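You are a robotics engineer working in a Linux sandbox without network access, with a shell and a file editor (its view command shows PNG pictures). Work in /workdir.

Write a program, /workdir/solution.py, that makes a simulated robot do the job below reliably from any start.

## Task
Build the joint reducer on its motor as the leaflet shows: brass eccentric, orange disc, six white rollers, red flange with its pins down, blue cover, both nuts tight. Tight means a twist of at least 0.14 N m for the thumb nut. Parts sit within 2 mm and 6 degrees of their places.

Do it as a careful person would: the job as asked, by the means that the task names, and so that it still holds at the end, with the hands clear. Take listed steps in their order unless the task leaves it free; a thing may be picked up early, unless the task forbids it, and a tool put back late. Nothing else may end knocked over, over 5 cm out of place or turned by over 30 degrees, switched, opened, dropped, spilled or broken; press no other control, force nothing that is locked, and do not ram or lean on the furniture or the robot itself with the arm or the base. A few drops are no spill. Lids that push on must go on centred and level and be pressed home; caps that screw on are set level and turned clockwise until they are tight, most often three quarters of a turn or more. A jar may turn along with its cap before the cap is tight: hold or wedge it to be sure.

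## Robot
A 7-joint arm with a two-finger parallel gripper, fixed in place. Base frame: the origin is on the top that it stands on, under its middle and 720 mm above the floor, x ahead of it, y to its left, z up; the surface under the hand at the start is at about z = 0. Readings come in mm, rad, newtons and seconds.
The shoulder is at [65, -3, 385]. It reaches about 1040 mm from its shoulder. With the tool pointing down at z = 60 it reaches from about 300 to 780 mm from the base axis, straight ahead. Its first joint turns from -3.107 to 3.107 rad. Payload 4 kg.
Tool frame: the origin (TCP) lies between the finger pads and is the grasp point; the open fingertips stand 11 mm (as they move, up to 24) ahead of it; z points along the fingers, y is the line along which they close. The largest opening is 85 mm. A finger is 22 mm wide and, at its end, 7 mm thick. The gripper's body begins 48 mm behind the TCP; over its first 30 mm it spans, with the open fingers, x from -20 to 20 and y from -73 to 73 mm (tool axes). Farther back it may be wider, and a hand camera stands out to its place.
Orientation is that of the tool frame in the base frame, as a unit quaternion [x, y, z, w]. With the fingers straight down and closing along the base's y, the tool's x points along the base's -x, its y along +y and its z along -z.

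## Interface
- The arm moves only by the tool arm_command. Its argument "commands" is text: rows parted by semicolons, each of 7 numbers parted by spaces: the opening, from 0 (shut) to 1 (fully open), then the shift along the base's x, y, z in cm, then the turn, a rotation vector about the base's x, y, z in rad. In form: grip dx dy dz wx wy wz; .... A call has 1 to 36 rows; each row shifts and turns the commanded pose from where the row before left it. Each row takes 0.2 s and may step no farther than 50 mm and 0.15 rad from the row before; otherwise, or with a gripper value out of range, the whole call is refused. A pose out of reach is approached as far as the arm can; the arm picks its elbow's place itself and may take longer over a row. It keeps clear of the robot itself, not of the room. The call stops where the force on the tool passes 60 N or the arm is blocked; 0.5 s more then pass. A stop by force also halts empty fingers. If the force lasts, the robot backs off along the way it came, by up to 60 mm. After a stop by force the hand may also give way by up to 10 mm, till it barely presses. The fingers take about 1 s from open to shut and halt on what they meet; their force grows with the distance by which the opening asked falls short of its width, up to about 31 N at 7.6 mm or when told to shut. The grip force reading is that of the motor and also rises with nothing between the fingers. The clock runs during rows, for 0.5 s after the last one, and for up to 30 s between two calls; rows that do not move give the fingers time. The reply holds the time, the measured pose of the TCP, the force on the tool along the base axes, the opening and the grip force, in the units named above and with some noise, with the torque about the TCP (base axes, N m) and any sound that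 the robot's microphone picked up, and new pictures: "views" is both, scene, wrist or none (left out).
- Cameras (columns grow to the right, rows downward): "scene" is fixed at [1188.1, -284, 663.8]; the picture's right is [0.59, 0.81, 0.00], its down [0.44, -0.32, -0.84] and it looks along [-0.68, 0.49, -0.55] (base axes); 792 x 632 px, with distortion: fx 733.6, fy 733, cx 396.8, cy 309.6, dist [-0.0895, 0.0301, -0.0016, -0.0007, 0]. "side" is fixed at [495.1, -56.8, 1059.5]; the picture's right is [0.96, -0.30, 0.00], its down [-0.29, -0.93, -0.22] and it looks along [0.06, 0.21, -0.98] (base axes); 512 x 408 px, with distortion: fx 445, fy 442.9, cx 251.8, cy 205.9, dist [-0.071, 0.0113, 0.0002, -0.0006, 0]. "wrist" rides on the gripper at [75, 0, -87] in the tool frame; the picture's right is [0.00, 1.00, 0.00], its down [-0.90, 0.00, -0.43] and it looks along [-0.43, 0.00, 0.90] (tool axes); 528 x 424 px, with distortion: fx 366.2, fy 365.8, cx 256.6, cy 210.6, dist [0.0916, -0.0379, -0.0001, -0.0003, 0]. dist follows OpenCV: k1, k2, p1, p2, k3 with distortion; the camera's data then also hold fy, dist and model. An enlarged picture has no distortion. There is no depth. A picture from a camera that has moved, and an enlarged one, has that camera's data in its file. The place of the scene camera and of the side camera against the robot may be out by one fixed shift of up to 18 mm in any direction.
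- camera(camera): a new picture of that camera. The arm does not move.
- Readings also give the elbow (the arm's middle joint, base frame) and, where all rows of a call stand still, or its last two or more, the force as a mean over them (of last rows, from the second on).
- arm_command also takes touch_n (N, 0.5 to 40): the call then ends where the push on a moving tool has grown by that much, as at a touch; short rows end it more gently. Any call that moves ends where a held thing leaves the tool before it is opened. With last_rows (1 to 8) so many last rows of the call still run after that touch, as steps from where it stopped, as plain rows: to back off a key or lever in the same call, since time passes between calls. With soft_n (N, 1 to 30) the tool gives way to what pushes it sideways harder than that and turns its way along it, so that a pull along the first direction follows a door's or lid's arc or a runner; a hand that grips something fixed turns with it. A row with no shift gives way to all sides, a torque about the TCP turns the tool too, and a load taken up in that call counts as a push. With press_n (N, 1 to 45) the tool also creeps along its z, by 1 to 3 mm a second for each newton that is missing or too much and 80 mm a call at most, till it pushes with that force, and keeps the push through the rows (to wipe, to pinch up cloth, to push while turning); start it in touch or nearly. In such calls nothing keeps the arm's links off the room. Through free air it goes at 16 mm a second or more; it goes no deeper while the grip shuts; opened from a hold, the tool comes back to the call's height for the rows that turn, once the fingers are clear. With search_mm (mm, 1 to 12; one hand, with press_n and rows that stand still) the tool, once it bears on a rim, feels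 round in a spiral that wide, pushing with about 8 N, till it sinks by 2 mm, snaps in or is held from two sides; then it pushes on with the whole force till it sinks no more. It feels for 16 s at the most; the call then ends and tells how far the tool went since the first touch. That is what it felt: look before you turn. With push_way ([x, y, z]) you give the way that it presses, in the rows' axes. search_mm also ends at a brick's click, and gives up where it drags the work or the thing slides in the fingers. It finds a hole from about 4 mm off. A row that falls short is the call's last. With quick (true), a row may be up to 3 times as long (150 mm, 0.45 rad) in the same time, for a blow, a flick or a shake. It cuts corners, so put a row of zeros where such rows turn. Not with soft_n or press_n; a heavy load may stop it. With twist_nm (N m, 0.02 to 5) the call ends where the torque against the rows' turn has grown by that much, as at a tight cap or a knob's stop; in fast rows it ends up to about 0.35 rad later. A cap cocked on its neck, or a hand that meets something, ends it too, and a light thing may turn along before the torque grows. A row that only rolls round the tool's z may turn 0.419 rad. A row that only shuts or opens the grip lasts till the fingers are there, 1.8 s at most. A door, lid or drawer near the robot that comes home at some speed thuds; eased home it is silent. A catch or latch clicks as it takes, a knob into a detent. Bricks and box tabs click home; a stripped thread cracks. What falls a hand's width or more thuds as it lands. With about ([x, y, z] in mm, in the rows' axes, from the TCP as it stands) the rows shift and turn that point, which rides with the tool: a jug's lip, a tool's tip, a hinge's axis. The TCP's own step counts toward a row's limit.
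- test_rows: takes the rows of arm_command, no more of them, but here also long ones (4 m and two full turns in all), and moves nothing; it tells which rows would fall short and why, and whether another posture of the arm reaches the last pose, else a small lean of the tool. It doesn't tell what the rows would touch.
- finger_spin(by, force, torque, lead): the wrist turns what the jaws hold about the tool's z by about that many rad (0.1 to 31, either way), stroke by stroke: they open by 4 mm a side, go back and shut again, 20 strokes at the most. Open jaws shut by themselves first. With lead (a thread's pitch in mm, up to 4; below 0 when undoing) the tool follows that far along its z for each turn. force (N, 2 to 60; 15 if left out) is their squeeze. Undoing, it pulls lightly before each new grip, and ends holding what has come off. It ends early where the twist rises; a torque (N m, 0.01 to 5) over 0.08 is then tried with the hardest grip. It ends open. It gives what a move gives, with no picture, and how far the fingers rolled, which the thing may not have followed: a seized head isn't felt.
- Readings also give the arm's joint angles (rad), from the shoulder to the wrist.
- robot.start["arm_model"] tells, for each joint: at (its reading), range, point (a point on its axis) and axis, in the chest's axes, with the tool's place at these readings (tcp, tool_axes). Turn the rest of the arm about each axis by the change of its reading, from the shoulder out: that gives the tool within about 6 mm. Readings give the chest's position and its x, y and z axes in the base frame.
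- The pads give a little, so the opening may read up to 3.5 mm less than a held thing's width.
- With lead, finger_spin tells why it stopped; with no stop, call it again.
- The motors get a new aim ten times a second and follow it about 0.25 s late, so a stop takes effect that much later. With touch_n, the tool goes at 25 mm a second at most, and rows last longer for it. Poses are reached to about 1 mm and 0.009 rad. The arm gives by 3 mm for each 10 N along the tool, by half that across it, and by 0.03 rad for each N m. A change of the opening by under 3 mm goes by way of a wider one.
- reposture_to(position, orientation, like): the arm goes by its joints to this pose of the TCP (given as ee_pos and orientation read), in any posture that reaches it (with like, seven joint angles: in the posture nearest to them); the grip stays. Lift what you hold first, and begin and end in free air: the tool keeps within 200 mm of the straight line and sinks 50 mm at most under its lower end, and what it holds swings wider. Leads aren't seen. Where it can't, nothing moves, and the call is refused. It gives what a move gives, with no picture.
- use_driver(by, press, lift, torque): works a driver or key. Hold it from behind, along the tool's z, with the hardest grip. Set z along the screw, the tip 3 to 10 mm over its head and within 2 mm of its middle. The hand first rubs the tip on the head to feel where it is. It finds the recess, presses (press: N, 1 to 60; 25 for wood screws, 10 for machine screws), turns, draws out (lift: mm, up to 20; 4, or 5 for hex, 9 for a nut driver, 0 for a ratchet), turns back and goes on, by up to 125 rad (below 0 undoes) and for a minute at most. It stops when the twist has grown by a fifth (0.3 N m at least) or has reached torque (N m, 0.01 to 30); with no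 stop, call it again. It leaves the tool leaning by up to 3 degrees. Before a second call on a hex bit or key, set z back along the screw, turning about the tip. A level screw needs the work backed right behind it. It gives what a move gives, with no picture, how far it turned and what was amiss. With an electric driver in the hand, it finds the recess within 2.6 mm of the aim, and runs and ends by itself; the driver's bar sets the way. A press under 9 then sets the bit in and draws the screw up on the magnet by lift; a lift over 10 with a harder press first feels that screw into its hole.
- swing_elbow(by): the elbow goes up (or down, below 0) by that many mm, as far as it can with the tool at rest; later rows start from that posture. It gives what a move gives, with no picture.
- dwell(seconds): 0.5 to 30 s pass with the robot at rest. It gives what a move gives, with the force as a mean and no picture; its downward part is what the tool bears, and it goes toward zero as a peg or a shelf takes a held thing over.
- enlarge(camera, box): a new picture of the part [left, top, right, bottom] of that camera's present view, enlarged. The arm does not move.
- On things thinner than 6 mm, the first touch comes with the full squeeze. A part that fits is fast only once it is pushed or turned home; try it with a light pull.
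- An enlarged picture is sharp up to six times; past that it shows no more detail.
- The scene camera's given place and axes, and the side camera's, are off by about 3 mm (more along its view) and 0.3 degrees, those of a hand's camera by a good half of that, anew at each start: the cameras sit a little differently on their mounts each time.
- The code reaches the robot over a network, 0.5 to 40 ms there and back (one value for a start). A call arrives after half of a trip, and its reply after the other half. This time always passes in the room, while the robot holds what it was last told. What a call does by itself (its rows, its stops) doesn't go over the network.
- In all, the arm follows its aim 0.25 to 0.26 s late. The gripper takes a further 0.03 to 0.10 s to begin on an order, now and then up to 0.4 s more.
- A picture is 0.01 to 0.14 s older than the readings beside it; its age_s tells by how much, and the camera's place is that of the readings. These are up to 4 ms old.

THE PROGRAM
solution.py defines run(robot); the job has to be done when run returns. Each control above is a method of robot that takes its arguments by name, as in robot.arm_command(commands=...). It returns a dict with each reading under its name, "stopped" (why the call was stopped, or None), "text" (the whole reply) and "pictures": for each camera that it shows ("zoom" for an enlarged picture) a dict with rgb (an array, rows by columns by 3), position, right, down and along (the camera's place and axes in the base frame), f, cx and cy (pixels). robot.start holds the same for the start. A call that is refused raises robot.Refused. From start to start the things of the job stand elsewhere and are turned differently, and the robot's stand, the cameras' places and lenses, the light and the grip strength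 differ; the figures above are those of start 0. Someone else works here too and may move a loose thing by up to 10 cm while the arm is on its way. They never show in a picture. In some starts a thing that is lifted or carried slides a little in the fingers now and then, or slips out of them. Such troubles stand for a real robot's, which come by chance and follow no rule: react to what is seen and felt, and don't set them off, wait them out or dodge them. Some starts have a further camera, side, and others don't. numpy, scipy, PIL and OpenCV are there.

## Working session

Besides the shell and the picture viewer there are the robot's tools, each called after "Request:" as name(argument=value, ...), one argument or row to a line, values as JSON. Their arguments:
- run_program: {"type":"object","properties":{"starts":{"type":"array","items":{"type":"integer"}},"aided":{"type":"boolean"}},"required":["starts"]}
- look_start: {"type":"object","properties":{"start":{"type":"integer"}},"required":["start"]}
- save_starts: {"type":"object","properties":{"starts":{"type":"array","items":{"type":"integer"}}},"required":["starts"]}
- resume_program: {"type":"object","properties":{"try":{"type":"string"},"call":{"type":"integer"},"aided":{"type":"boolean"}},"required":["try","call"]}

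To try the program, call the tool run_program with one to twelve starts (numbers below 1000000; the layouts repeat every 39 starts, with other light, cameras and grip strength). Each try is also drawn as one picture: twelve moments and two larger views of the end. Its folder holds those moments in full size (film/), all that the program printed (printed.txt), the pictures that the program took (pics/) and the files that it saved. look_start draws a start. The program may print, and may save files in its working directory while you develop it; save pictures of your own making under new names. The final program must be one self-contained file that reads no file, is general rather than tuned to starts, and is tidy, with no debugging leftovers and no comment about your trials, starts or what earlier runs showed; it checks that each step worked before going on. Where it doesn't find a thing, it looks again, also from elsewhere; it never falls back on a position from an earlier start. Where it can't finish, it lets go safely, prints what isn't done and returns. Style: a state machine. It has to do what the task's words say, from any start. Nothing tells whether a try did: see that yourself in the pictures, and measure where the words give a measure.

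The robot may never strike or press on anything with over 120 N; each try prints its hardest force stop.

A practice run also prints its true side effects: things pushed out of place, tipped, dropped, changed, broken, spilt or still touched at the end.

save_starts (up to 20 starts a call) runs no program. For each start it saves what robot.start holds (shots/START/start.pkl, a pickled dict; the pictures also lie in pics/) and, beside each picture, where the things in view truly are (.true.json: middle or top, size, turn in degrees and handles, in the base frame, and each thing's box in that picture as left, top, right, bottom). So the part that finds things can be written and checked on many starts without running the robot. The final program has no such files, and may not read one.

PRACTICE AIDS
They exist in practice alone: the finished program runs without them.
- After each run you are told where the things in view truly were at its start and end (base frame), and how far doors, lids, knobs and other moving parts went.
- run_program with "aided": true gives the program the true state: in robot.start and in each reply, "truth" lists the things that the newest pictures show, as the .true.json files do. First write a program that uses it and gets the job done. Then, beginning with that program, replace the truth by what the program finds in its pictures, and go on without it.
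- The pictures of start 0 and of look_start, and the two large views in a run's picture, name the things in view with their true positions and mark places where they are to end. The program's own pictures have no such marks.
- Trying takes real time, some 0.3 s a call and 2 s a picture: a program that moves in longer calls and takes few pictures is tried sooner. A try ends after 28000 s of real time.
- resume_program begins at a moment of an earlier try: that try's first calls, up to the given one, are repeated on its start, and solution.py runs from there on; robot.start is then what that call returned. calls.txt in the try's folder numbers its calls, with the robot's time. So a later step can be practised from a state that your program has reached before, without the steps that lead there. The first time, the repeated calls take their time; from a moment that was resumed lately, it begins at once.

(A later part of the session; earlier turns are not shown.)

```bash
cd /workdir; cat src/g_plan.py src/c_shapes.py
```

```text
# ---------------------------------------------------------------- planning grasps

LEANS = np.radians([0, 15, 30, 45, 55, 62, -15, -28, -35])
HEADINGS = np.arange(24) * TAU / 24
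DOWNWARD = np.diag([1.0, -1.0, -1.0])


@dataclass
class Stance:
    """Where the tool takes or leaves a part, and the pose in free air that it comes from and goes back to."""
    pose: Pose
    hover: Pose
    width: float
    opening: float
    merit: float


class Planner:
    def __init__(self, rig):
        self.rig, self.arm = rig, rig.arm
        self.failed, self.used_spots = [], []

    def stance(self, pose, width, part, guided=False):
        """The best way to grip or release the part with the tool at this pose, if any; a guided part may touch things."""
        rig, ease = self.rig, self.arm.ease(pose)
        if ease < 0.05 or any(np.linalg.norm(pose.p - other.p) < 6 and abs(pose.R - other.R).max() < 0.4 for other in self.failed):
            return None
        gaps = np.minimum((4.5, 2.5), (FULL_OPENING - width) / 2)
        rooms = {width + 2 * gap: min(rig.room(pose, width + 2 * gap, without=[part]), gap - 1) for gap in gaps}
        opening = max(rooms, key=rooms.get)
        room = min(rooms[opening], rig.room(pose, width, without=[part]))
        if room < 0.5:
            return None
        held = Thing(part.shape, pose.inverse() @ part.pose)
        for way in (UP, -pose.axis):
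            least = room
            for distance in (6, 12, 20, 30, 40, 50, 60, 75, 90, 110):
                hover = pose.shifted(way * distance + UP * 4)
                least = min(least, rig.room(hover, opening, None if guided else held, without=[part]))
                if least < 0.5 or self.arm.ease(hover) < 0.05:
                    break
                if rig.room(hover, opening, held, without=[part], floor=LOW_FLOOR) > 9:
                    return Stance(pose, hover, width, opening, 0.3 * least + min(ease, 0.7))
        return None

    def seating(self, held, seat):
        """The best stance that puts a held part (posed in the tool's frame) on its seat."""
        width = 2 * held.shape.band.radius
        stances = [self.stance(seat @ spin @ held.pose.inverse(), width, Thing(held.shape, seat @ spin), True)
                   for spin in held.shape.turns()]
        return max(filter(None, stances), key=lambda stance: stance.merit, default=None)

    def trimming(self, eccentric):
        """The best stance round the top of the fitted eccentric, between the rollers and with the camera on its flat's side."""
        width = 2 * ECCENTRIC.band.radius
        grasps = (Pose(UP * (ECCENTRIC.band.high + 1), tool_turn(k * TAU / 6)) @ Pose(-UP * fingertip(width)) for k in (0, 1, -1))
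        stances = (self.stance(eccentric.pose @ grasp, width, eccentric, True) for grasp in grasps)
        return max(filter(None, stances), key=lambda stance: stance.merit, default=None)

    def straight_grasp(self, part, seat):
        """A grasp with which the part can be fitted: along its axis, or a little aslant for a seat close to the robot."""
        shape, width, guided = part.shape, 2 * part.shape.band.radius, apart(part.pose.p, seat.p) < 5
        cramped = self.arm.ease(Pose(seat.p + 25 * UP, tool_turn(self.arm.bearing(seat.p)))) < 0.2
        lean = -0.26 if cramped and shape is not NUT and not shape.lobed else 0.0
        tip = np.array([shape.band.x, 0, shape.band.high - shape.depth - 8 * lean])
        grasps = [Pose(tip, tool_turn(roll, lean)) @ Pose(-UP * fingertip(width)) for roll in ((0, np.pi) if shape.lobed else HEADINGS)]
        if shape.lobed:
            grasps = [spin @ grasp for spin in shape.turns() for grasp in grasps]
        stances = sorted(filter(None, (self.stance(part.pose @ grasp, width, part, guided) for grasp in grasps)),
                         key=lambda stance: -stance.merit)
        chosen, most = None, -np.inf
        for stance in stances:
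            if stance.merit + 1.45 <= most:
                break
            seating = self.seating(Thing(shape, stance.pose.inverse() @ part.pose), seat)
            if seating and stance.merit + seating.merit > most:
                chosen, most = stance, stance.merit + seating.merit
                if shape.fold > 1 and not shape.lobed:
                    break
        return chosen

    def slanted_grasps(self, part):
        """Grasps at any lean, as (tool pose, width, length of the part's contact with a pad, lean)."""
        shape, pose, ways = part.shape, part.pose, []
        for band in filter(None, (shape.band, shape.rim)):
            length = np.linspace((0, 0, band.low), (0, 0, band.high), 21)
            if shape.lobed:
                ways += [((pose @ spin).yaw, pose @ spin @ (length + (LOBE_CONTACT, 0, 0)), 2 * band.radius) for spin in shape.turns()]
            else:
                headings = HEADINGS[:12] if abs(pose.axis[2]) > 0.98 else [azimuth(pose.axis)]
                ways += [(heading, pose @ length, 2 * band.radius) for heading in headings]
        if abs(pose.axis[2]) < 0.35 and shape.size < 20:
            ways.append((azimuth(pose.axis) + np.pi / 2, pose.p + np.linspace(-3 * UP, 3 * UP, 21), np.ptp(shape.surface[:, 2])))
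        banks = (0, -0.4, 0.4) if shape.rim and not is_upright(pose) else (0,)
        for (heading, contact, width), back, lean, bank in product(ways, (0, np.pi), LEANS, banks):
            centre, tip = Pose(contact[10], tool_turn(heading + back, lean)).turned(bank * pose.axis), fingertip(width)
            if self.arm.ease(centre.shifted(-centre.axis * (tip - 6))) < 0.05:
                continue
            for across, deep in product((0, -3, 3, -6, 6, -9, 9), (-1, 1, 3, 4.5, 6, 8, 11, 14)):
                tool = centre @ Pose(np.array([across, 0, deep - tip]))
                local = tool.inverse() @ contact
                inside = np.minimum(11.5 - abs(local[:, 0]), tip - local[:, 2])
                touching = np.clip(inside / 3, 0, 1).mean() * np.linalg.norm(contact[-1] - contact[0])
                if touching >= 4.0 and inside.max() > 2.8:
                    yield tool, width, touching, abs(lean) + 2 * abs(bank)

    @staticmethod
    def rests(held, tool, width, leeway=0.0):
        """How a held part may be let go, as (cost, its pose over the origin, how far it then falls), the cheapest first."""
        shape, pose, options = held.shape, tool @ held.pose, []
        ahead, needs = unit(np.cross(tool.R[:, 1], UP)), shape.handlings(pose)
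        if abs(pose.axis @ tool.R[:, 1]) > 0.8:
            aims = [(1, unit(at_height(pose.axis, 0)))]
        else:
            aims = [(handlings + (1 <= int(needs) <= handlings), np.cos(tilt) * UP + np.sin(tilt) * ahead)
                    for degrees, handlings in shape.releases for tilt in np.radians(list({degrees, -degrees % 360}))]
        points, margins = hand_points(round(width + 3))
        for handlings, aim in aims:
            turned = turn(swing(pose.axis, aim)) @ pose.R
            rest = Pose(UP * -(shape.surface @ turned[2]).min(), turned)
            there = rest @ held.pose.inverse()
            lean = np.arctan2(there.R[2, 0], -there.R[2, 2])
            if -0.62 - leeway < lean < (1.3 if shape is COVER else 1.1) + leeway:
                fall = max(0.0, 1.2 - (points @ there.R[2] + there.p[2] - margins).min())
                options.append((3 * handlings + 0.4 * abs(lean) + 0.4 * fall, rest.shifted(fall * UP), fall))
        return sorted(options, key=lambda option: option[0])

    def regrasp(self, part):
        """A grasp with which the part can be set down on a free spot, upright if that can be."""
        options, spots = [], self.free_spots(part)
        for tool, width, touching, lean in self.slanted_grasps(part):
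            held = Thing(part.shape, tool.inverse() @ part.pose)
            own = 0.4 * lean - 0.25 * min(touching, 9) + 0.02 * abs(held.pose.p[0])
            options += [(own + cost, tool, width, held, rest) for cost, rest, fall in self.rests(held, tool, width)[:2] if fall < 4]
        chosen, least = None, np.inf
        for cost, tool, width, held, rest in sorted(options, key=lambda option: option[0]):
            if cost - 1.45 >= least:
                break
            stance = held.distance(hand_points(round(width + 3))[0], 5.0).min() > 0.7 and self.stance(tool, width, part)
            if stance and cost - stance.merit < least - 0.05 and self.setting(held, width, rest, spots, part):
                chosen, least = stance, cost - stance.merit
        return chosen

    def setting(self, held, width, rest, spots, part=None):
        """The stance with which a held part is let go like this on the first spot that suits."""
        for spot in spots:
            places = [Pose(spot, turn_z(heading)) @ rest for heading in HEADINGS]
            eases = [self.arm.ease(place @ held.pose.inverse()) for place in places]
            for k in np.argsort(eases)[::-1]:
                tool, there = places[k] @ held.pose.inverse(), Thing(held.shape, places[k])
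                if eases[k] > 0.35 and self.onward(there, part) and self.rig.room(tool, width + 9, without=[part], floor=-50) > 6:
                    stance = self.stance(tool, width, there, True)
                    if stance:
                        return stance
        return None

    def onward(self, there, part):
        """Whether a part let go like this comes to stand upright, or can be taken at a slant that turns it further."""
        axis = there.pose.axis
        if there.shape.handlings(there.pose) < 1:
            return True
        headings = HEADINGS[::2] if is_upright(there.pose) else [azimuth(axis), azimuth(-axis)][:1 + there.shape.reversible]
        turns = [tool_turn(heading + back, lean) for heading in headings for back, lean in ((0, -0.6), (np.pi, 1.05))]
        tools = [Pose(there.pose.p + 6 * UP - 20 * turned[:, 2], turned) for turned in turns]
        return any(self.arm.ease(tool) > 0.4 and self.rig.room(tool, 35, without=[part], floor=-50) > 6 for tool in tools)

    def setting_down(self, held, width):
        """The best stance to set down what is held."""
        spots = self.free_spots(Thing(held.shape, self.arm.pose @ held.pose))
        stances = (self.setting(held, width, rest, spots) for _, rest, _ in self.rests(held, self.arm.pose, width, 0.15))
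        return next(filter(None, stances), None)

    def free_spots(self, part):
        """Some places, well apart and within easy reach, where the part has room on the bench, the best first."""
        bench, spots = self.rig.bench, []
        need = max(part.shape.size + 8, part.shape.band.radius + 24)
        points = np.array([point for point, room in bench.ground if room > need]).reshape(-1, 3)
        columns = points[:, None] + np.outer((5, 40, 80), UP)
        room = np.min([thing.distance(columns, 150.0).min(axis=1) for thing in bench.things(part)], axis=0)
        reach = np.linalg.norm((points - self.arm.shoulder)[:, :2], axis=1)
        cost = 0.2 * np.linalg.norm(points - part.pose.p, axis=1) + 0.2 * abs(reach - 520) - np.minimum(room - need, 45)
        for k in np.argsort(cost):
            if (len(spots) < 16 and room[k] > need and 410 < reach[k] < 670
                    and all(apart(points[k], spot) > 50 for spot in spots + self.used_spots[-3:])):
                spots.append(points[k])
        return spots


# ---------------------------------------------------------------- shapes

SKIN = 0.05
CHANCE = 0.25


def slab(starts, runs, low, high):
    """The shares of the runs at which they enter and leave the span from low to high."""
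    runs = np.where(runs == 0, 1e-9, runs)
    a, b = (low + SKIN - starts) / runs, (high - SKIN - starts) / runs
    return np.maximum(np.minimum(a, b), 0), np.minimum(np.maximum(a, b), 1)


@dataclass(frozen=True)
class Drum:
    """An upright cylinder with chamfered rims."""
    radius: float
    low: float
    high: float
    chamfer: float = 0.0
    x: float = 0.0
    y: float = 0.0

    def distance(self, points):
        out = np.hypot(points[..., 0] - self.x, points[..., 1] - self.y) - self.radius
        over = np.maximum(points[..., 2] - self.high, self.low - points[..., 2])
        inside = np.maximum(np.maximum(out, over), (out + over + self.chamfer) * 0.7071)
        return np.where((out > 0) & (over > 0), np.maximum(np.hypot(out, over), inside), inside)

    def crosses(self, starts, runs):
        """Which of the lines from the starts along the runs pass through it; both are given axis by axis."""
        x, y, crossing = starts[0] - self.x, starts[1] - self.y, False
        square = runs[0] ** 2 + runs[1] ** 2 + 1e-9
        nearest = -(x * runs[0] + y * runs[1]) / square
        for narrower, shorter in {(self.chamfer, 0.0), (0.0, self.chamfer)}:
            half = np.sqrt(np.maximum(nearest ** 2 + ((self.radius - narrower - SKIN) ** 2 - x * x - y * y) / square, 0))
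            enter, leave = slab(starts[2], runs[2], self.low + shorter, self.high - shorter)
            crossing |= np.maximum(enter, nearest - half) < np.minimum(leave, nearest + half)
        return crossing

    def edges(self, eye):
        c = self.chamfer
        rims = {(self.radius, self.high - c), (self.radius - c, self.high), (self.radius, self.low + c),
                (self.radius - c, self.low)}
        found = [ring(radius, z, self.x, self.y) for radius, z in sorted(rims)]
        middle = np.array([self.x, self.y, 0.0])
        if apart(eye, middle) > 1.5 * self.radius:
            for side in (-1, 1):
                foot = middle + self.radius * flat(azimuth(eye - middle) + side * np.arccos(self.radius / apart(eye, middle)))
                found.append(line(foot + UP * (self.low + c), foot + UP * (self.high - c)))
        return found

    def surface(self, spacing):
        rim = [self.radius * flat(a) for a in spaced(0, TAU * self.radius, spacing) / self.radius]
        return np.array([point + (self.x, self.y, z) for point in rim for z in spaced(self.low, self.high, spacing)])


@dataclass(frozen=True)
class Block:
    """A box between two corners, tilted about x."""
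    low: tuple
    high: tuple
    tilt: float = 0.0

    def distance(self, points):
        if self.tilt:
            points = points @ turn([self.tilt, 0, 0])
        x, y, z = (np.maximum(points[..., k] - self.high[k], self.low[k] - points[..., k]) for k in range(3))
        outside = np.sqrt(np.maximum(x, 0) ** 2 + np.maximum(y, 0) ** 2 + np.maximum(z, 0) ** 2)
        return outside + np.minimum(np.maximum(np.maximum(x, y), z), 0)

    def crosses(self, starts, runs):
        if self.tilt:
            starts, runs = turn([-self.tilt, 0, 0]) @ starts, turn([-self.tilt, 0, 0]) @ runs
        enter, leave = slab(starts, runs, np.array(self.low)[:, None], np.array(self.high)[:, None])
        return enter.max(axis=0) < leave.min(axis=0)

    def edges(self, eye):
        corners = [np.where(np.unravel_index(i, (2, 2, 2)), self.high, self.low) for i in range(8)]
        return [line(corners[i], corners[i | bit]) for i in range(8) for bit in (1, 2, 4) if not i & bit]

    def surface(self, spacing):
        grid = np.array(list(product(*(spaced(a, b, spacing) for a, b in zip(self.low, self.high)))))
        grid = grid @ turn([-self.tilt, 0, 0])
        return grid[self.distance(grid) > -1e-6]


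def spaced(start, end, spacing):
    return np.linspace(start, end, int(np.ceil((end - start) / spacing)) + 1)


def ring(radius, z, x=0.0, y=0.0, start=0.0, end=TAU):
    """An edge is an array of samples: a point, then the step along the edge that the sample stands for."""
    count = int(np.clip(radius * (end - start) / 0.9, 8, 72))
    angles = start + (np.arange(count) + 0.5) * (end - start) / count
    cos, sin, step = np.cos(angles), np.sin(angles), radius * (end - start) / count
    return np.column_stack([x + radius * cos, y + radius * sin, 0 * cos + z, -step * sin, step * cos, 0 * cos])


def line(a, b):
    a, b = np.array(a, float), np.array(b, float)
    count = int(np.clip(np.linalg.norm(b - a) / 0.9, 2, 24))
    points = a + np.outer((np.arange(count) + 0.5) / count, b - a)
    return np.hstack([points, np.tile((b - a) / count, (count, 1))])


@dataclass(frozen=True, eq=False)
class Shape:
    """Solids that hide and obstruct, and further edges such as those of holes."""
    name: str
    solids: tuple
    marks: tuple = ()
    outlined: int = None

    def distance(self, points):
        return np.min([solid.distance(points) for solid in self.solids], axis=0)

    def edges(self, eye):
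        return np.vstack([*self.marks, *(edge for solid in self.solids[:self.outlined] for edge in solid.edges(eye))])

    @cached_property
    def surface(self):
        return np.vstack([solid.surface(4.0 if isinstance(solid, Drum) else 40.0) for solid in self.solids])

    @cached_property
    def knobs(self):
        """Its pins, posts and bolts, which may be taken for small parts."""
        return Shape("knobs", tuple(solid for solid in self.solids if isinstance(solid, Drum) and solid.radius < 13))

    @cached_property
    def size(self):
        """The radius of the ball round its origin that holds it."""
        return np.linalg.norm(self.surface, axis=1).max()


@dataclass(frozen=True, eq=False)
class Part(Shape):
    """A shape to be fitted: the fingers take its band and reach depth below the band's top, or else take it by its rim.

    Releases tell, for the tilts in degrees at which it may be let go, how much more handling it then needs to stand upright.
    """
    band: Drum = None
    depth: float = 0.0
    releases: tuple = ((0, 0), (90, 1), (180, 0))
    rim: Drum = None
    fold: int = 24
    reversible: bool = False
    lobed: bool = False

    def handlings(self, pose):
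        return min(self.releases, key=lambda release: abs(release[0] - np.degrees(angle_between(pose.axis, UP))))[1]

    def turns(self):
        """The turns about its axis that leave it the same."""
        return [Pose(np.zeros(3), turn_z(k * TAU / self.fold)) for k in range(self.fold)]


@dataclass(eq=False)
class Thing:
    shape: Shape
    pose: Pose
    score: float = 1.0
    shown: float = 0.0
    refusals: int = 0

    @property
    def evidence(self):
        """Score is the share of its outline that pictures bear out and shown the length that they could: this beyond chance."""
        return (self.score - CHANCE) * self.shown

    def distance(self, points, beyond=np.inf):
        """The points' distances from it; those that are sure to exceed beyond are given as that."""
        near = (points - self.pose.p) ** 2 @ np.ones(3) < (self.shape.size + beyond) ** 2
        distances = np.full(points.shape[:-1], beyond)
        if near.any():
            distances[near] = self.shape.distance(self.pose.inverse() @ points[near])
        return distances

    def crosses(self, starts, runs):
        """Which of the lines from the starts along the runs pass through it."""
        starts, runs = (self.pose.inverse() @ starts).T, (runs @ self.pose.R).T
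        nearest = starts - runs * np.clip((starts * runs).sum(axis=0) / (runs ** 2).sum(axis=0), -1, 0)
        if not np.any((nearest ** 2).sum(axis=0) < self.shape.size ** 2):
            return False
        return np.any([solid.crosses(starts, runs) for solid in self.shape.solids], axis=0)


def circle_of(count, radius):
    return [tuple(radius * flat(k * TAU / count)[:2]) for k in range(count)]


def d_outline(radius, across, z, x=0.0):
    """The edge of a circle with a flat toward +x."""
    angle = np.arccos(across / radius)
    end = radius * np.sin(angle)
    return ring(radius, z, x, 0, angle, TAU - angle), line((x + across, -end, z), (x + across, end, z))


def lobed_outline(z):
    angles = np.linspace(0, TAU, 101)
    radii = 25.4 + 2.54 * np.cos(5 * angles) - 0.16 * np.cos(10 * angles)
    corners = np.column_stack([radii * np.cos(angles), radii * np.sin(angles), 0 * angles + z])
    return np.hstack([(corners[1:] + corners[:-1]) / 2, np.diff(corners, axis=0)])


def printed_frame(half, low, high):
    """The lower edge and the sides of an oblong on a leaflet's face."""
    corners = Pose(1.5 * UP, turn([LEAFLET_SLOPE, 0, 0])) @ [(-half, high, 0), (-half, low, 0), (half, low, 0), (half, high, 0)]
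    return [line(a, b) for a, b in zip(corners, corners[1:])]


# The motor's frame lies on the bench under its shaft, with x along the two studs, toward the shaft's flat.
PLATE_TOP, PIN_CIRCLE, THROW = 72.0, 33.0, 2.5
PIN_HEIGHT, STUD_HEIGHT, SHAFT_HEIGHT = 28.0, 37.5, 18.8
MOTOR = Shape("motor", (
    Drum(41.85, 64.3, PLATE_TOP), Block((-54.1, -49, 0), (54.1, 49, 8.2)),
    *(Drum(2.97, 69, PLATE_TOP + (PIN_HEIGHT if k % 3 else STUD_HEIGHT), 1.35 if k % 3 else 1.0, *at)
      for k, at in enumerate(circle_of(6, PIN_CIRCLE))),
    *(Drum(4.15, 7, 11.6, 0, x, y) for x in (-46, 46) for y in (-41, 41)),
    Drum(3.95, 69, PLATE_TOP + SHAFT_HEIGHT, 1.0), Block((-29, -29, 8), (29, 29, 64))), outlined=12)
SHAFT_END = Shape("shaft", (Drum(2.5, 80, PLATE_TOP + SHAFT_HEIGHT - 0.1),),
                  (*d_outline(2.95, 2.0, PLATE_TOP + SHAFT_HEIGHT), *d_outline(3.95, 3.0, PLATE_TOP + SHAFT_HEIGHT - 1)), 0)

LOBE_CONTACT = 8.6

# A part's frame lies at its middle, with z up as it is to be fitted.
ECCENTRIC = Part("eccentric", (Drum(8.97, -6, 6, 0.7),), (*d_outline(4.95, 3.97, 6, THROW), *d_outline(4.95, 3.97, -6, THROW)),
                 band=Drum(8.97, -6, 6), depth=8.0, fold=1, reversible=True)
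D_HOLE = Shape("D hole", (Drum(8.9, -6, 4.5),), (*ECCENTRIC.marks[:2], ECCENTRIC.marks[1], ECCENTRIC.marks[1]), 0)
DISC = Part("disc", (Drum(23, -5, 4.4), *(Drum(10, -5, 4.4, 0, *at) for at in circle_of(5, 18))),
            (lobed_outline(4.5), ring(9.58, 5), *(ring(5.8, 5, *at) for at in circle_of(5, 18))), 0,
            band=Drum(26.9, -5, 5, x=THROW), depth=8.0, releases=((0, 0), (180, 0)), fold=5, reversible=True, lobed=True)
ROLLER = Part("roller", (Drum(6.97, -10, 10, 0.6),), tuple(ring(radius, end * z) for radius, z in ((3.8, 10), (3.2, 9.4)) for end in (-1, 1)),
              band=Drum(6.97, -10, 10), depth=7.0, reversible=True)
FLANGE = Part("flange", (Drum(22.4, -10.5, -3.4, 0.5), Drum(10.9, -6, 19.5, 1.1),
                         *(Drum(2.47, -19.5, -9, 1.0, *at) for at in circle_of(5, 18))), (ring(4.4, -10.5),),
              band=Drum(10.9, -3, 18.5), depth=12.0, rim=Drum(22.4, -10.5, -3.4), fold=5,
              releases=((0, 0), (12, 0.15), (24, 0.3), (61, 1.1), (104, 1.1), (116, 1), (130, 1.1), (180, 2)))
FLANGE_PINS = Shape("pins", FLANGE.solids[::-1], outlined=5)
COVER = Part("cover", (Drum(40.85, -9, -3.3), Drum(16.85, -4, 9, 0.5)),
             (ring(11.5, 9), *(ring(3.9, z, *at) for at in circle_of(6, 33.2) for z in (-9, -3.3)), ring(11.5, -9)),
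             band=Drum(16.85, -3, 9), depth=9.5, rim=Drum(40.85, -9, -3.3), fold=6,
             releases=((0, 0), (35, 0.2), (73, 0.4), (180, 2)))
NUT = Part("nut", (Drum(12.1, 3.1, 13), Drum(6.95, -13, 4, 0.5)), (ring(3.6, -13),),
           band=Drum(12.3, 3.1, 13), depth=8.0, releases=((0, 0), (90, 1), (180, 2)))

# A leaflet's frame lies at the middle of its lower edge; the space behind it counts as taken.
BOARD_TOP, LEAFLET_SLOPE = 9.0, np.radians(60.4)
LEAFLET = Shape("leaflet", (Block((-210, 0, -150), (210, 305, 0.7), LEAFLET_SLOPE), Block((-450, 230, 0), (450, 400, 700))),
                (*printed_frame(210, 0, 303), *printed_frame(201.8, 8.2, 270)), 0)
PEG_BOARD = Shape("peg board", (Block((-58, -70, 0), (58, 70, BOARD_TOP)),))
DISC_HOLDER = Shape("disc holder", (Block((-38, -70, 0), (38, 70, BOARD_TOP)),
                                    *(Drum(radius, 0, top, 0, 0, y) for radius, top in ((12, 17), (5, 22)) for y in (-31, 31))), outlined=1)
CLUTTER = Shape("clutter", (Drum(16, 0, 35),))
PEDESTAL = Shape("pedestal", (Block((-97, -124, 65), (129, 219, 102)), Drum(112, 0, 66), Drum(52, 100, 440, 0, 60, 0),
                              Drum(45, 100, 900, 0, -42, 170)))


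def fingertip(opening):
    """How far the fingertips stand ahead of the tool's origin."""
    return np.sqrt(57.5 ** 2 - (opening / 2 - 5.7) ** 2) - 33.5


@lru_cache
def hand_shape(opening):
    tip, face = fingertip(opening), opening / 2
    finger = [(11, face, face + 7.5, tip - 38, tip), (7, face, face + 13.5, tip - 38, tip - 6.5),
              (14, face + 1, face + 18, tip - 50, tip - 38), (14, face + 1, face + 31, tip - 60, tip - 45),
              (20, 8, min(74, 58 + face), -90, tip - 60)]
    blocks = [Block((-half, min(side * inner, side * outer), back), (half, max(side * inner, side * outer), front))
              for half, inner, outer, back, front in finger for side in (-1, 1)]
    return Shape("hand", (*blocks, Drum(41, -190, -85), Block((30, -25, -122), (97, 25, -82)), Drum(48, -350, -170),
                          Block((30, -50, -175), (77, 50, -138)), Block((-55, -20, -130), (-30, 20, -85))))


@lru_cache
def hand_points(opening):
    """Points on the hand, and the margin that each is to keep: little at the fingertips, more farther up."""
    points = np.vstack([solid.surface(4.0 if i < 4 else 8.0 if i < 8 else 17.0 if i < 12 else 26.0)
                        for i, solid in enumerate(hand_shape(opening).solids)])
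    points = points[hand_shape(opening).distance(points) > -0.5]
    return points, np.interp(fingertip(opening) - points[:, 2], (25, 60, 150), (0, 2, 8))
```

```bash
cd /workdir; cat src/d_vision.py src/e_find.py
```

```text
# ---------------------------------------------------------------- fitting shapes to pictures

class View:
    """A picture without distortion, with its camera."""

    def __init__(self, picture, mount_error=Pose(np.zeros(3)), blinds=()):
        self.f, self.middle = picture["f"], np.array([picture["cx"], picture["cy"]])
        self.rgb = np.ascontiguousarray(picture["rgb"])
        if "dist" in picture:
            lens = [np.array([[self.f, 0, picture["cx"]], [0, fy, picture["cy"]], [0, 0, 1]])
                    for fy in (picture["fy"], self.f)]
            maps = cv2.initUndistortRectifyMap(lens[0], np.array(picture["dist"]), None, lens[1],
                                               self.rgb.shape[1::-1], cv2.CV_32FC1)
            self.rgb = cv2.remap(self.rgb, *maps, cv2.INTER_CUBIC, borderMode=cv2.BORDER_REPLICATE)
        self.stated = stated_camera(picture)
        self.camera = self.stated @ mount_error
        self.blinds = list(blinds)
        self.size = np.array(self.rgb.shape[1::-1])
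        self.smooth = cv2.GaussianBlur(self.rgb.astype(np.float32) + 24, (0, 0), 0.7)
        self.fields = {}
        self.grain = max(0.0025, float(np.percentile(self.gradients()[2][::3, ::3], 35)))

    def project(self, points, camera=None):
        local = (camera or self.camera).inverse() @ points
        return self.middle + self.f * local[..., :2] / np.maximum(local[..., 2:], 1.0)

    def rays(self, pixels):
        offsets = (np.asarray(pixels, float) - self.middle) / self.f
        return np.concatenate([offsets, np.ones_like(offsets[..., :1])], axis=-1) @ self.camera.R.T

    def on_level(self, pixels, z):
        rays = self.rays(pixels)
        return self.camera.p + rays * (z - self.camera.p[2]) / np.minimum(rays[..., 2:], -1e-3)

    def scale(self, point):
        """Pixels per mm at this point."""
        return self.f / max((point - self.camera.p) @ self.camera.axis, 1.0)

    def shows(self, points, border=3):
        pixels = self.project(points)
        return np.all((pixels >= border) & (pixels < self.size - border), axis=-1)

    def hidden(self, points, things):
        """Which of these points lie behind one of the things."""
        runs, behind = 0.88 * (self.camera.p - points), np.zeros(len(points), bool)
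        for thing in things:
            behind |= thing.crosses(points, runs)
        return behind

    def gradients(self):
        """The colour gradient's doubled-angle parts and its strength, against the brightness around it."""
        level = 8 * cv2.blur(self.smooth.mean(axis=2), (7, 7))[..., None]
        dx, dy = cv2.Sobel(self.smooth, cv2.CV_32F, 1, 0) / level, cv2.Sobel(self.smooth, cv2.CV_32F, 0, 1) / level
        a, b = (dx * dx - dy * dy).mean(axis=2), 2 * (dx * dy).mean(axis=2)
        return a, b, np.sqrt((dx * dx + dy * dy).mean(axis=2))

    def edge_field(self, spread):
        """For each pixel the direction of the edges near it, as a doubled angle, of length 1 on a clear edge."""
        spread = round(spread * 2) / 2
        if spread not in self.fields:
            a, b, strength = self.gradients()
            power = cv2.morphologyEx(strength, cv2.MORPH_TOPHAT, np.ones((9, 9))) ** 2
            clear = power / (power + (4 * self.grain) ** 2 + 0.25 * cv2.dilate(power, np.ones((5, 5))))
            field_ = np.dstack([a, b]) * (clear / (strength ** 2 + 1e-12))[..., None]
            self.fields[spread] = 1.25 * cv2.GaussianBlur(field_, (0, 0), spread) * np.hypot(1, spread / 1.5) if spread else 1.25 * field_
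        return self.fields[spread]

    @cached_property
    def tint(self):
        """For each pixel its redness and yellowness."""
        return -np.diff(np.log(np.maximum(self.smooth - 16, 1)), axis=2)

    @cached_property
    def segments(self):
        """The straight edges, in brightness or in colour, as pairs of pixels."""
        warmth = cv2.GaussianBlur(self.tint.sum(axis=2), (0, 0), 1.0)
        images = (self.rgb.mean(axis=2), 128 + 250 * (warmth - np.median(warmth)))
        found = [cv2.createLineSegmentDetector().detect(np.uint8(np.clip(image, 0, 255)))[0] for image in images]
        return np.vstack([np.zeros((0, 2, 2))] + [lines.reshape(-1, 2, 2) for lines in found if lines is not None])

    def outline(self, thing, others=()):
        """The thing's edge samples that this view should show: points in its own frame, pixels, normals, weights."""
        edges = thing.shape.edges(thing.pose.inverse() @ self.camera.p)
        edges = edges[self.shows(thing.pose @ edges[:, :3])]
        edges = edges[~self.hidden(thing.pose @ edges[:, :3], [thing, *others, *self.blinds])]
        pixels = self.project(thing.pose @ edges[:, :3])
        along = self.project(thing.pose @ (edges[:, :3] + 0.01 * edges[:, 3:])) - pixels
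        weights = np.linalg.norm(along, axis=1) / (0.01 * self.scale(thing.pose.p))
        return edges[:, :3], pixels, unit(along)[:, ::-1] * (1, -1), np.minimum(weights, 2.0)

    def agreement(self, pixels, normals, spread=0.0):
        """How well the picture's edges run as the samples say, from -1 to 1; pixels may have a leading axis."""
        found = sample(self.edge_field(spread), pixels)
        x, y = normals[..., 0], normals[..., 1]
        return found[..., 0] * (x * x - y * y) + found[..., 1] * 2 * x * y

    def nearest_edges(self, pixels, normals, reach):
        """For each sample, how far along its normal the most likely edge lies, and how sure that is."""
        steps = np.arange(-np.ceil(reach) - 1.5, np.ceil(reach) + 1.6, 0.5)
        across = pixels[:, None] + steps[:, None] * normals[:, None]
        sideways = (normals[:, ::-1] * (1, -1))[:, None]
        profile = sum(sample(self.smooth, across + k * sideways, cv2.BORDER_REPLICATE) for k in (-1.3, 0, 1.3)) / 3
        slope = np.sqrt(((profile[:, 2:] - profile[:, :-2]) ** 2).mean(axis=2)) / profile.mean(axis=(1, 2))[:, None]
        before, here, after = slope[:, :-2], slope[:, 1:-1], slope[:, 2:]
        merit = np.where((here >= before) & (here > after), np.sqrt(here) * np.exp(-(steps[2:-2] / reach) ** 2), 0)
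        peak = np.arange(len(pixels)), merit.argmax(axis=1)
        bend = np.minimum(before[peak] - 2 * here[peak] + after[peak], -1e-9)
        offsets = steps[2:-2][peak[1]] + np.clip(0.25 * (before[peak] - after[peak]) / bend, -0.25, 0.25)
        return offsets, (merit[peak] > 0) * here[peak] ** 2 / (here[peak] ** 2 + (5 * self.grain) ** 2)


def sample(image, pixels, border=cv2.BORDER_CONSTANT):
    grid = np.asarray(pixels, np.float32).reshape(-1, pixels.shape[-2], 2)
    found = cv2.remap(image, grid, None, cv2.INTER_LINEAR, borderMode=border)
    return found.reshape(pixels.shape[:-1] + image.shape[2:])


def refine(thing, views, slack, others=(), reaches=(2.0, 1.2, 0.8, 0.5, 0.4), frame=np.eye(3)):
    """Fits the thing's pose to the edges in the views; slack is how far it may shift and turn along frame's axes."""
    basis = (np.kron(np.eye(2), frame) * slack)[:, np.flatnonzero(slack)]
    change, probes = np.zeros(basis.shape[1]), np.eye(basis.shape[1])
    for reach in reaches:
        pose = nudged(thing.pose, basis @ change)
        errors, slopes, weights = [], [], []
        for view in views:
            points, pixels, normals, lengths = view.outline(Thing(thing.shape, pose), others)
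            if len(points) > 5:
                scale = view.scale(pose @ points.mean(axis=0))
                offsets, sure = view.nearest_edges(pixels, normals, max(1.5, reach * scale))
                moved = np.array([view.project(nudged(thing.pose, basis @ (change + 0.01 * probe)) @ points) for probe in probes])
                errors.append(-offsets / scale)
                slopes.append(((moved - pixels) * normals).sum(axis=2).T / (0.01 * scale))
                weights.append(lengths * sure)
        if not errors:
            return Thing(thing.shape, thing.pose, 0.0)
        errors, slopes, weights, step = np.concatenate(errors), np.vstack(slopes), np.concatenate(weights), 0 * change
        for _ in range(6):
            pull = 0.25 * weights / ((0.3 * reach) ** 2 + (errors + slopes @ step) ** 2)
            step = -np.linalg.solve(slopes.T @ (pull[:, None] * slopes) + probes, slopes.T @ (pull * errors) + change)
        change = change + step
    return rated(Thing(thing.shape, nudged(thing.pose, basis @ change)), views, others)


def rated(thing, views, others=()):
    """The thing with its score in these views."""
    total, length = 0.0, 8.0
    for view in views:
        _, pixels, normals, weights = view.outline(thing, others)
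        if len(pixels):
            near = pixels + np.array([-0.7, 0, 0.7])[:, None, None] * normals
            total += view.agreement(near, normals).max(axis=0) @ weights
            length += weights.sum()
    return Thing(thing.shape, thing.pose, total / length, length)


def slide(thing, view, reach, step, others=()):
    """The thing at the level shift, up to reach, where its outline fits the view best."""
    points, pixels, normals, weights = view.outline(thing, others)
    if len(pixels) < 10:
        return Thing(thing.shape, thing.pose, 0.0)
    shifts, anchor = level_shifts(reach, step), thing.pose @ points.mean(axis=0)
    moves = view.project(anchor + shifts) - view.project(anchor)
    scores = view.agreement(pixels + moves[:, None], normals, 0.5 * step * view.scale(anchor)) @ weights / (weights.sum() + 8)
    return Thing(thing.shape, thing.pose.shifted(shifts[scores.argmax()]), scores.max(), weights.sum())


@lru_cache
def level_shifts(reach, step):
    ticks = np.arange(-np.ceil(reach / step), np.ceil(reach / step) + 1) * step
    return np.array([(x, y, 0.0) for x in ticks for y in ticks if np.hypot(x, y) <= reach + step / 2])


def best(things):
    return max(things, key=lambda thing: thing.score)


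def likeliest(things, count):
    return sorted(things, key=lambda thing: -thing.evidence)[:count]


# ---------------------------------------------------------------- finding things in pictures

def motor_guesses(view, count=3):
    """Places where the picture has a dark patch of the motor's size in lighter surroundings, the likeliest first."""
    tone = np.log(view.smooth.max(axis=2) - 16)
    pixels = np.dstack(np.meshgrid(np.arange(0, view.size[0], 2.0), np.arange(0, view.size[1], 2.0)))
    places = view.on_level(pixels, 60.0)
    scale = view.f / np.maximum((places - view.camera.p) @ view.camera.axis, 50.0)[..., None]

    def around(radius):
        return np.array([sample(tone, pixels + scale * radius * flat(k * TAU / 20)[:2], cv2.BORDER_REPLICATE) for k in range(20)])

    merit = (np.percentile(np.maximum(around(56), around(72)), 10, axis=0)
             - np.percentile(np.vstack([around(13), around(26)]), 65, axis=0))
    merit[(np.linalg.norm(places, axis=2) > 950) | (PEDESTAL.distance(places) < 80)] = -np.inf
    guesses = []
    for _ in range(count):
        guesses.append(at_height(places[np.unravel_index(merit.argmax(), merit.shape)], 0))
        merit[np.linalg.norm(places - guesses[-1], axis=2) < 130] = -np.inf
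    return guesses


def fit_motor(view, place):
    rough = best(slide(Thing(MOTOR, Pose(place, turn_z(yaw))), view, 48, 2.5) for yaw in np.radians(np.arange(0, 180, 4)))
    return best(refine(Thing(MOTOR, rough.pose.turned(UP * k * TAU / 6)), [view], (5, 5, 3, 0, 0, 0.1),
                       reaches=(4, 3, 2, 1.2, 0.8, 0.5)) for k in range(3))


def calibrate(sightings):
    """The motor's pose and the hand camera's mounting error that best explain (view, motor's pose in it) pairs."""
    probes = np.array([[40, 0, 95], [-20, 35, 95], [-20, -35, 95], [0, 0, 10.0]])
    first = Pose(at_height(sightings[-1][1].p, 0), turn_z(sightings[-1][1].yaw))

    def unpack(x):
        return nudged(first, np.array([x[0], x[1], 0, 0, 0, x[2]])), Pose(x[3:6], turn(x[6:]))

    def misses(x):
        motor, error = unpack(x)
        seen = [(view.project(motor @ probes, view.stated @ error) - view.project(pose @ probes)) / view.f
                for view, pose in sightings]
        return np.concatenate([np.ravel(seen) / 0.0007, x[3:6] / (1.5, 1.5, 2.5), x[6:] / 0.003])

    return unpack(optimize.least_squares(misses, np.zeros(9), x_scale=[1, 1, 0.01, 1, 1, 1] + [0.003] * 3, loss="soft_l1").x)


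def find_oblongs(shape, corners, views, known, count, least, suits=lambda pose: True):
    """Up to count things of this shape, tried with each (corner, its edge's azimuth) at the end of a straight edge."""
    poses, level = [], corners[0][0][2]
    for view in views if count else []:
        ends = view.on_level(view.segments, level)
        ends = ends[np.linalg.norm(ends[:, 0] - ends[:, 1], axis=1) > 40]
        for a, b in ends[~view.hidden(ends.mean(axis=1) + 3 * UP, known + view.blinds)]:
            for (start, end), (corner, direction) in product(((a, b), (b, a)), corners):
                turned = turn_z(azimuth(end - start) - direction)
                poses.append(Pose(start - turned @ corner, turned))
    poses = list(filter(suits, poses))
    if not poses:
        return []
    edges = shape.edges(1000 * UP)
    edges = edges[edges[:, 2] >= level - 0.1]
    points, ahead = (np.array([pose @ (edges[:, :3] + k * unit(edges[:, 3:])) for pose in poses]) for k in (0, 1))
    lengthwise = abs(unit(edges[:, 3:])[:, 0]) > 0.9
    sides = np.column_stack([lengthwise, ~lengthwise]).astype(float)
    support, shown = 0.0, 8.0
    for view in views:
        pixels, inside = view.project(points), view.shows(points)
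        normals = unit(view.project(ahead) - pixels)[..., ::-1] * (1, -1)
        support, shown = support + (view.agreement(pixels, normals, 2.0) * inside) @ sides, shown + inside @ sides
    scores, found = (support / shown).min(axis=1), []
    for k in np.argsort(-scores)[:60]:
        if len(found) < count and scores[k] > least and all(
                thing.distance(poses[k].p[None] + 5 * UP, 50.0)[0] > 30 for thing in known + found):
            thing = refine(Thing(shape, poses[k]), views, (3, 3, 0, 0, 0, 0.03), known, reaches=(4, 2.5, 1.5, 1.0))
            found += [thing] * int(thing.score > 0.55)
    return found


def find_fixtures(views, motor, known):
    """Those not yet known of the two leaflets, which face the motor, and the two boards."""
    have = [thing.shape for thing in known].count
    found = find_oblongs(LEAFLET, [((-210, 0, 1.5), 0), ((210, 0, 1.5), np.pi)], views, known, 2 - have(LEAFLET), 0.24,
                         lambda pose: (pose.inverse() @ motor.pose.p)[1] < -70)
    for board in (PEG_BOARD, DISC_HOLDER):
        x, y, z = board.solids[0].high
        corners = [((-x, -y, z), 0), ((-x, -y, z), np.pi / 2), ((x, -y, z), np.pi), ((x, -y, z), np.pi / 2)]
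        found += find_oblongs(board, corners, views, known + found, 1 - have(board), 0.42)
    return found


def closed_outlines(view, scale):
    """For each pixel, how fully edges enclose it at the distance of a small part's outline."""
    field_, shares = view.edge_field(0.5), []
    for angle in np.arange(16) * TAU / 16:
        across = field_ @ np.float32([np.cos(2 * angle), np.sin(2 * angle)])
        ends = np.round(np.outer((5.5, 14.0), flat(angle)[:2]) * scale).astype(int)
        reach = abs(ends).max()
        spoke = cv2.line(np.zeros((2 * reach + 1,) * 2, np.uint8), *(tuple(map(int, end + reach)) for end in ends), 1)
        shares.append(cv2.dilate(across, spoke, borderValue=0))
    return cv2.GaussianBlur(np.sort(shares, axis=0)[:11].mean(axis=0), (0, 0), 1.5 * scale)


HUES = {FLANGE: (-25, 25), DISC: (30, 63), ECCENTRIC: (64, 115), COVER: (-165, -105)}
PALE = (ROLLER, NUT)
VIVID = 0.38
TILTS = (0, 30, 52, 72, 90, 120, 150, 180)


def bench_tint(views):
    return np.median(np.vstack([view.tint[::8, ::8].reshape(-1, 2) for view in views]), axis=0)


def clues(view, plain, level=15.0, missing=None):
    """Pixels where something stands out from the bench's plain tint, as (strength, pixel, shapes that it may have).

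    If a pale part is missing, faint clues count too.
    """
    scale, found = view.scale(view.on_level(view.size / 2, level)), []
    tint, light = view.tint - plain, np.log(view.smooth.mean(axis=2) - 16)
    hue, vivid = np.degrees(np.arctan2(tint[..., 1], tint[..., 0])), np.linalg.norm(tint, axis=2) > VIVID
    for shape, (low, high) in HUES.items():
        patch = cv2.morphologyEx(np.uint8(vivid & (hue > low) & (hue < high)), cv2.MORPH_OPEN, np.ones((3, 3)))
        _, _, boxes, middles = cv2.connectedComponentsWithStats(cv2.morphologyEx(patch, cv2.MORPH_CLOSE, np.ones((7, 7))))
        for box, middle in zip(boxes[1:], middles[1:]):
            share = box[4] / (shape.size * scale) ** 2
            if 0.45 < share < 5:
                found.append((1 + shape.size / 10 + min(share, 2) / 4, middle, (shape,)))
    closed = closed_outlines(view, scale)
    inner, outer = (scale * np.vstack([circle_of(16, radius) for radius in radii]) for radii in ((2, 4, 6), (20, 26)))
    for pixel in np.argwhere((closed == cv2.dilate(closed, np.ones((int(14 * scale),) * 2))) & (closed > 0.36))[:, ::-1]:
        strength, colour = closed[pixel[1], pixel[0]], np.median(sample(tint, pixel + inner), axis=0)
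        inside, around = (sample(light, pixel + offsets, cv2.BORDER_REPLICATE) for offsets in (inner, outer))
        on_green = np.mean(sample(tint, pixel + outer) @ (-1.0, 0.8) > 0.8) > 0.25
        if on_green or (np.linalg.norm(colour) > VIVID and colour[1] > 0):
            found += [(strength / 2, pixel.astype(float), ())] * int(strength > 0.44)
        elif strength > (0.44 if np.percentile(inside, 70) > np.median(around) + 0.03 else 0.55):
            found.append((strength, pixel.astype(float), PALE))
        elif missing in PALE and inside.max() > np.median(around) - 0.1:
            found.append((strength / 2, pixel.astype(float), (missing,)))
    return found


def attitudes(shape, tilts):
    """The turns in which a part is looked for, at these tilts in degrees."""
    for tilt in np.radians([tilt for tilt in tilts if tilt <= 90 or not shape.reversible]):
        for heading in np.linspace(0, TAU, max(1, round(20 * np.sin(tilt))), endpoint=False):
            yield turn_z(heading) @ turn([0, tilt, 0])


def match(shapes, tilts, levels, pixel, views, others):
    """The part, resting on one of the levels, that best explains the views; the first of them shows it at the pixel."""
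    view, guesses = views[0], []
    for shape, level in product(shapes, levels):
        reach = 4 + 0.25 * shape.size
        spins = [Pose(np.zeros(3), turn_z(a)) for a in np.arange(0, TAU / shape.fold, 3 / shape.size)]
        step, upright, tilted = max(0.8, reach / 9), [], []
        for turned in attitudes(shape, tilts):
            heights = shape.surface @ turned[2]
            middle = view.on_level(pixel, level - heights.min() + 0.3 * heights.max())
            pose = Pose(at_height(middle, level - heights.min()), turned)
            if is_upright(pose):
                upright += [slide(Thing(shape, pose @ spin), view, reach, step, others) for spin in spins]
            else:
                tilted.append(slide(Thing(shape, pose), view, reach, max(step, 1.3), others))
        guesses += likeliest(upright, 2)
        guesses += [best(slide(Thing(shape, thing.pose @ spin), view, 3, step, others) for spin in spins[::2])
                    for thing in likeliest(tilted, 3)]
    fits = []
    for thing in guesses:
        tilt = 0.0 if is_upright(thing.pose) else 0.15
        fit = refine(thing, views, (2, 2, 1.5, tilt, tilt, 0.15), others)
        fits.append(replace(fit, shown=fit.shown * (0.9 if tilt else 1.0)))
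    return likeliest(fits, 1)[0]


def is_upright(pose):
    return abs(pose.axis[2]) > 0.99


def identify(shapes, place, views, things, sure=0.6):
    """The part that the views show near the place: standing if that is sure enough, else in any attitude."""
    others = in_the_way(place, views, things)
    where = levels_near(place, others), views[0].project(place), views, others
    thing = match(shapes, (0, 180), *where)
    return thing if thing.score > sure and thing.pose.axis[2] > 0 else match(shapes, TILTS, *where)


def pins_turn(flange, view, others):
    """The yaw of an upright flange as told by its pins in a view from low down, or None where they do not show well."""
    pose = refine(flange, [view], (1.5, 1.5, 1.5, 0, 0, 0), others).pose
    turns = np.arange(36) * TAU / 36 / FLANGE.fold
    fits = [rated(Thing(FLANGE_PINS, pose.turned(UP * angle)), [view], others) for angle in turns]
    scores = ndimage.gaussian_filter1d([fit.score for fit in fits], 0.7, mode="wrap")
    rival = scores[abs(wrap(turns - turns[scores.argmax()], TAU / FLANGE.fold)) > 0.2].max()
    if scores.max() < rival + 0.12:
        return None
    return refine(Thing(FLANGE, fits[scores.argmax()].pose), [view], (0.5, 0.5, 0.5, 0, 0, 0.05), others, (0.6, 0.4, 0.3)).pose.yaw


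def eccentric_turn(eccentric, view, others):
    """How far the fitted eccentric has turned, told by the dark hole in its top, or None where that does not show well."""
    shaft, top = Pose(np.array([THROW, 0, 0])), eccentric.pose @ (0, 0, 6)
    light, moves = np.log(view.smooth[..., 1] - 16), view.project(top + level_shifts(1.3, 0.07)) - view.project(top)
    angles, contrasts = np.linspace(-0.38, 0.38, 77), []
    for angle in angles:
        _, pixels, normals, weights = view.outline(Thing(D_HOLE, eccentric.pose @ shaft.turned(UP * angle) @ shaft.inverse()), others)
        if len(pixels) < 10:
            return None
        outside, inside = (sample(light, pixels + moves[:, None] + side * normals) for side in (-0.8, 0.8))
        contrasts.append((np.tanh((outside - inside) / 0.5) @ weights).max() / weights.sum())
    contrasts = ndimage.gaussian_filter1d(contrasts, 2, mode="nearest")
    return angles[contrasts.argmax()] if contrasts.max() > 0.3 else None


def settled(part, things):
    """The part at the height at which it rests, if it stands upright and is measured near that."""
    foot = (part.pose @ part.shape.surface)[:, 2].min()
    sink = min((foot - level for level in levels_near(part.pose.p, things)), key=abs)
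    return replace(part, pose=part.pose.shifted(-sink * UP)) if is_upright(part.pose) and abs(sink) < 1.6 else part


def toppled(part):
    """Where a part that is let go aslant comes to stand as it tips about its lowest point, if it does."""
    if part.shape.handlings(part.pose) >= 1 or is_upright(part.pose):
        return part
    foot = min(part.pose @ part.shape.surface, key=lambda point: point[2])
    return replace(part, pose=Pose(foot, turn(swing(part.pose.axis, UP * np.sign(part.pose.axis[2])))) @ part.pose.shifted(-foot))


def in_the_way(place, views, things):
    """Those of the things that may hide something near the place from the views."""
    sights = np.vstack([place + np.outer(np.arange(0, 200, 20), unit(view.camera.p - place)) for view in views])
    return [thing for thing in things if thing.distance(sights, 60.0).min() < 55]


def levels_near(place, things):
    """The heights on which something at this place may rest."""
    columns = np.array([(place[0] + x, place[1] + y, 0.0) for x, y in [(0, 0), *circle_of(6, 7.0)]])
    heights = np.arange(0.5, max(24, place[2]))
    points = columns[:, None] + np.outer(heights, UP)
    solid = np.any([np.zeros(points.shape[:2], bool)] + [thing.distance(points, 1.0) < 0 for thing in things], axis=0)
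    tops = {float(top) for top in (solid * (heights + 0.5)).max(axis=1)}
    return sorted(top for top in tops if place[2] - 45 < top < heights[-1] - 1) or [0.0]


def jammed(part, things):
    """Whether a part at this pose would be inside one of the things."""
    return any(thing.distance(part.pose @ part.shape.surface, 0.0).min() < -2.5 for thing in things)


def find_parts(views, known, plain, missing=None):
    """The parts that the views show on the bench beside the known things, and clutter where it is something else."""
    found, tried = [], []
    fixtures = [thing for thing in known if not isinstance(thing.shape, Part) and thing.shape is not CLUTTER]
    bearers = [thing for thing in known if thing.shape in (DISC, COVER) and missing in PALE]
    small = [thing for thing in known if thing not in fixtures]
    small += [Thing(thing.shape.knobs, thing.pose) for thing in fixtures if thing.shape.knobs.solids]
    every = [(view, *clue) for view in views for clue in clues(view, plain, missing=missing)]
    for view, _, pixel, shapes in sorted(every, key=lambda clue: -clue[1]):
        place, sight = view.on_level(pixel, 22.0), np.array([view.on_level(pixel, z) for z in range(6, 45, 3)])
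        pale = bool(shapes) and shapes[0] in PALE
        alike = [thing for thing in small + found if (thing not in bearers if pale else not shapes or thing.shape in shapes)]
        if (np.linalg.norm(place) > 1060 or view.hidden(place[None], fixtures + view.blinds)[0]
                or any(thing.distance(sight, 9.0).min() < 2.5 for thing in alike)
                or sum(apart(place, other) < 12 for other, kind in tried if kind == shapes) >= 2):
            continue
        tried.append((place, shapes))
        showing = [other for other in views if other is not view and other.shows(place, 12)
                   and not other.hidden(place[None], fixtures + other.blinds)[0]]
        showing = [view] + sorted(showing, key=lambda other: -unit(other.camera.p - place)[2])[:3]
        thing = identify(shapes, place, showing, known + found) if shapes else None
        score, evidence = (0.4, 0.7) if pale else (0.45, 2.0)
        if thing and thing.score > score and thing.evidence > evidence * thing.shape.size:
            found += [thing] * (not jammed(thing, bearers))
        elif len(shapes) != 1 and all(other.distance(sight, 30.0).min() > 18 for other in known + found):
            found.append(Thing(CLUTTER, Pose(at_height(view.on_level(pixel, 12.0), 0))))
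    return found


def find_stray(shape, views, motor, things, plain):
    """The part of this shape that the views, the first from above, show on top of the motor, or None."""
    fits = []
    for _, pixel, shapes in clues(views[0], plain, PLATE_TOP + 20, shape):
        place = views[0].on_level(pixel, PLATE_TOP + 20)
        if shape in shapes and apart(place, motor.pose.p) < 55:
            levels = np.arange(PLATE_TOP, 116, 4) if shape.size > 20 else levels_near(at_height(place, 116), things)
            fits.append(match((shape,), (15, *TILTS), levels, pixel, views, things))
    return next(iter(likeliest([fit for fit in fits if fit.score > 0.4 and not jammed(fit, things)], 1)), None)


def bare_ground(views, fixtures, parts, plain):
    """Points among the things, each with how far it is to where the views show neither bare bench nor a part."""
    ticks = np.arange(-800, 801, 8.0)
    points = np.dstack([*np.meshgrid(ticks, ticks), np.zeros((len(ticks),) * 2)]).reshape(-1, 3)
    bare = np.zeros(len(points), bool)
    for view in views:
        shown = np.flatnonzero(view.shows(points) & ~bare)
        shown = shown[~view.hidden(points[shown], fixtures + view.blinds)]
        x, y = view.project(points[shown]).astype(int).T
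        bare[shown] = (np.linalg.norm(view.tint[y, x] - plain, axis=1) < 0.11) | view.hidden(points[shown], parts)
    bare = cv2.medianBlur(np.uint8(bare.reshape(len(ticks), -1)), 3)
    among = cv2.convexHull(np.float32([thing.pose.p[:2] for thing in fixtures + parts]))
    return [(point, room) for point, room in zip(points, 8.0 * ndimage.distance_transform_edt(bare).ravel())
            if room > 20 and cv2.pointPolygonTest(among, point[:2].tolist(), True) > -30]
```

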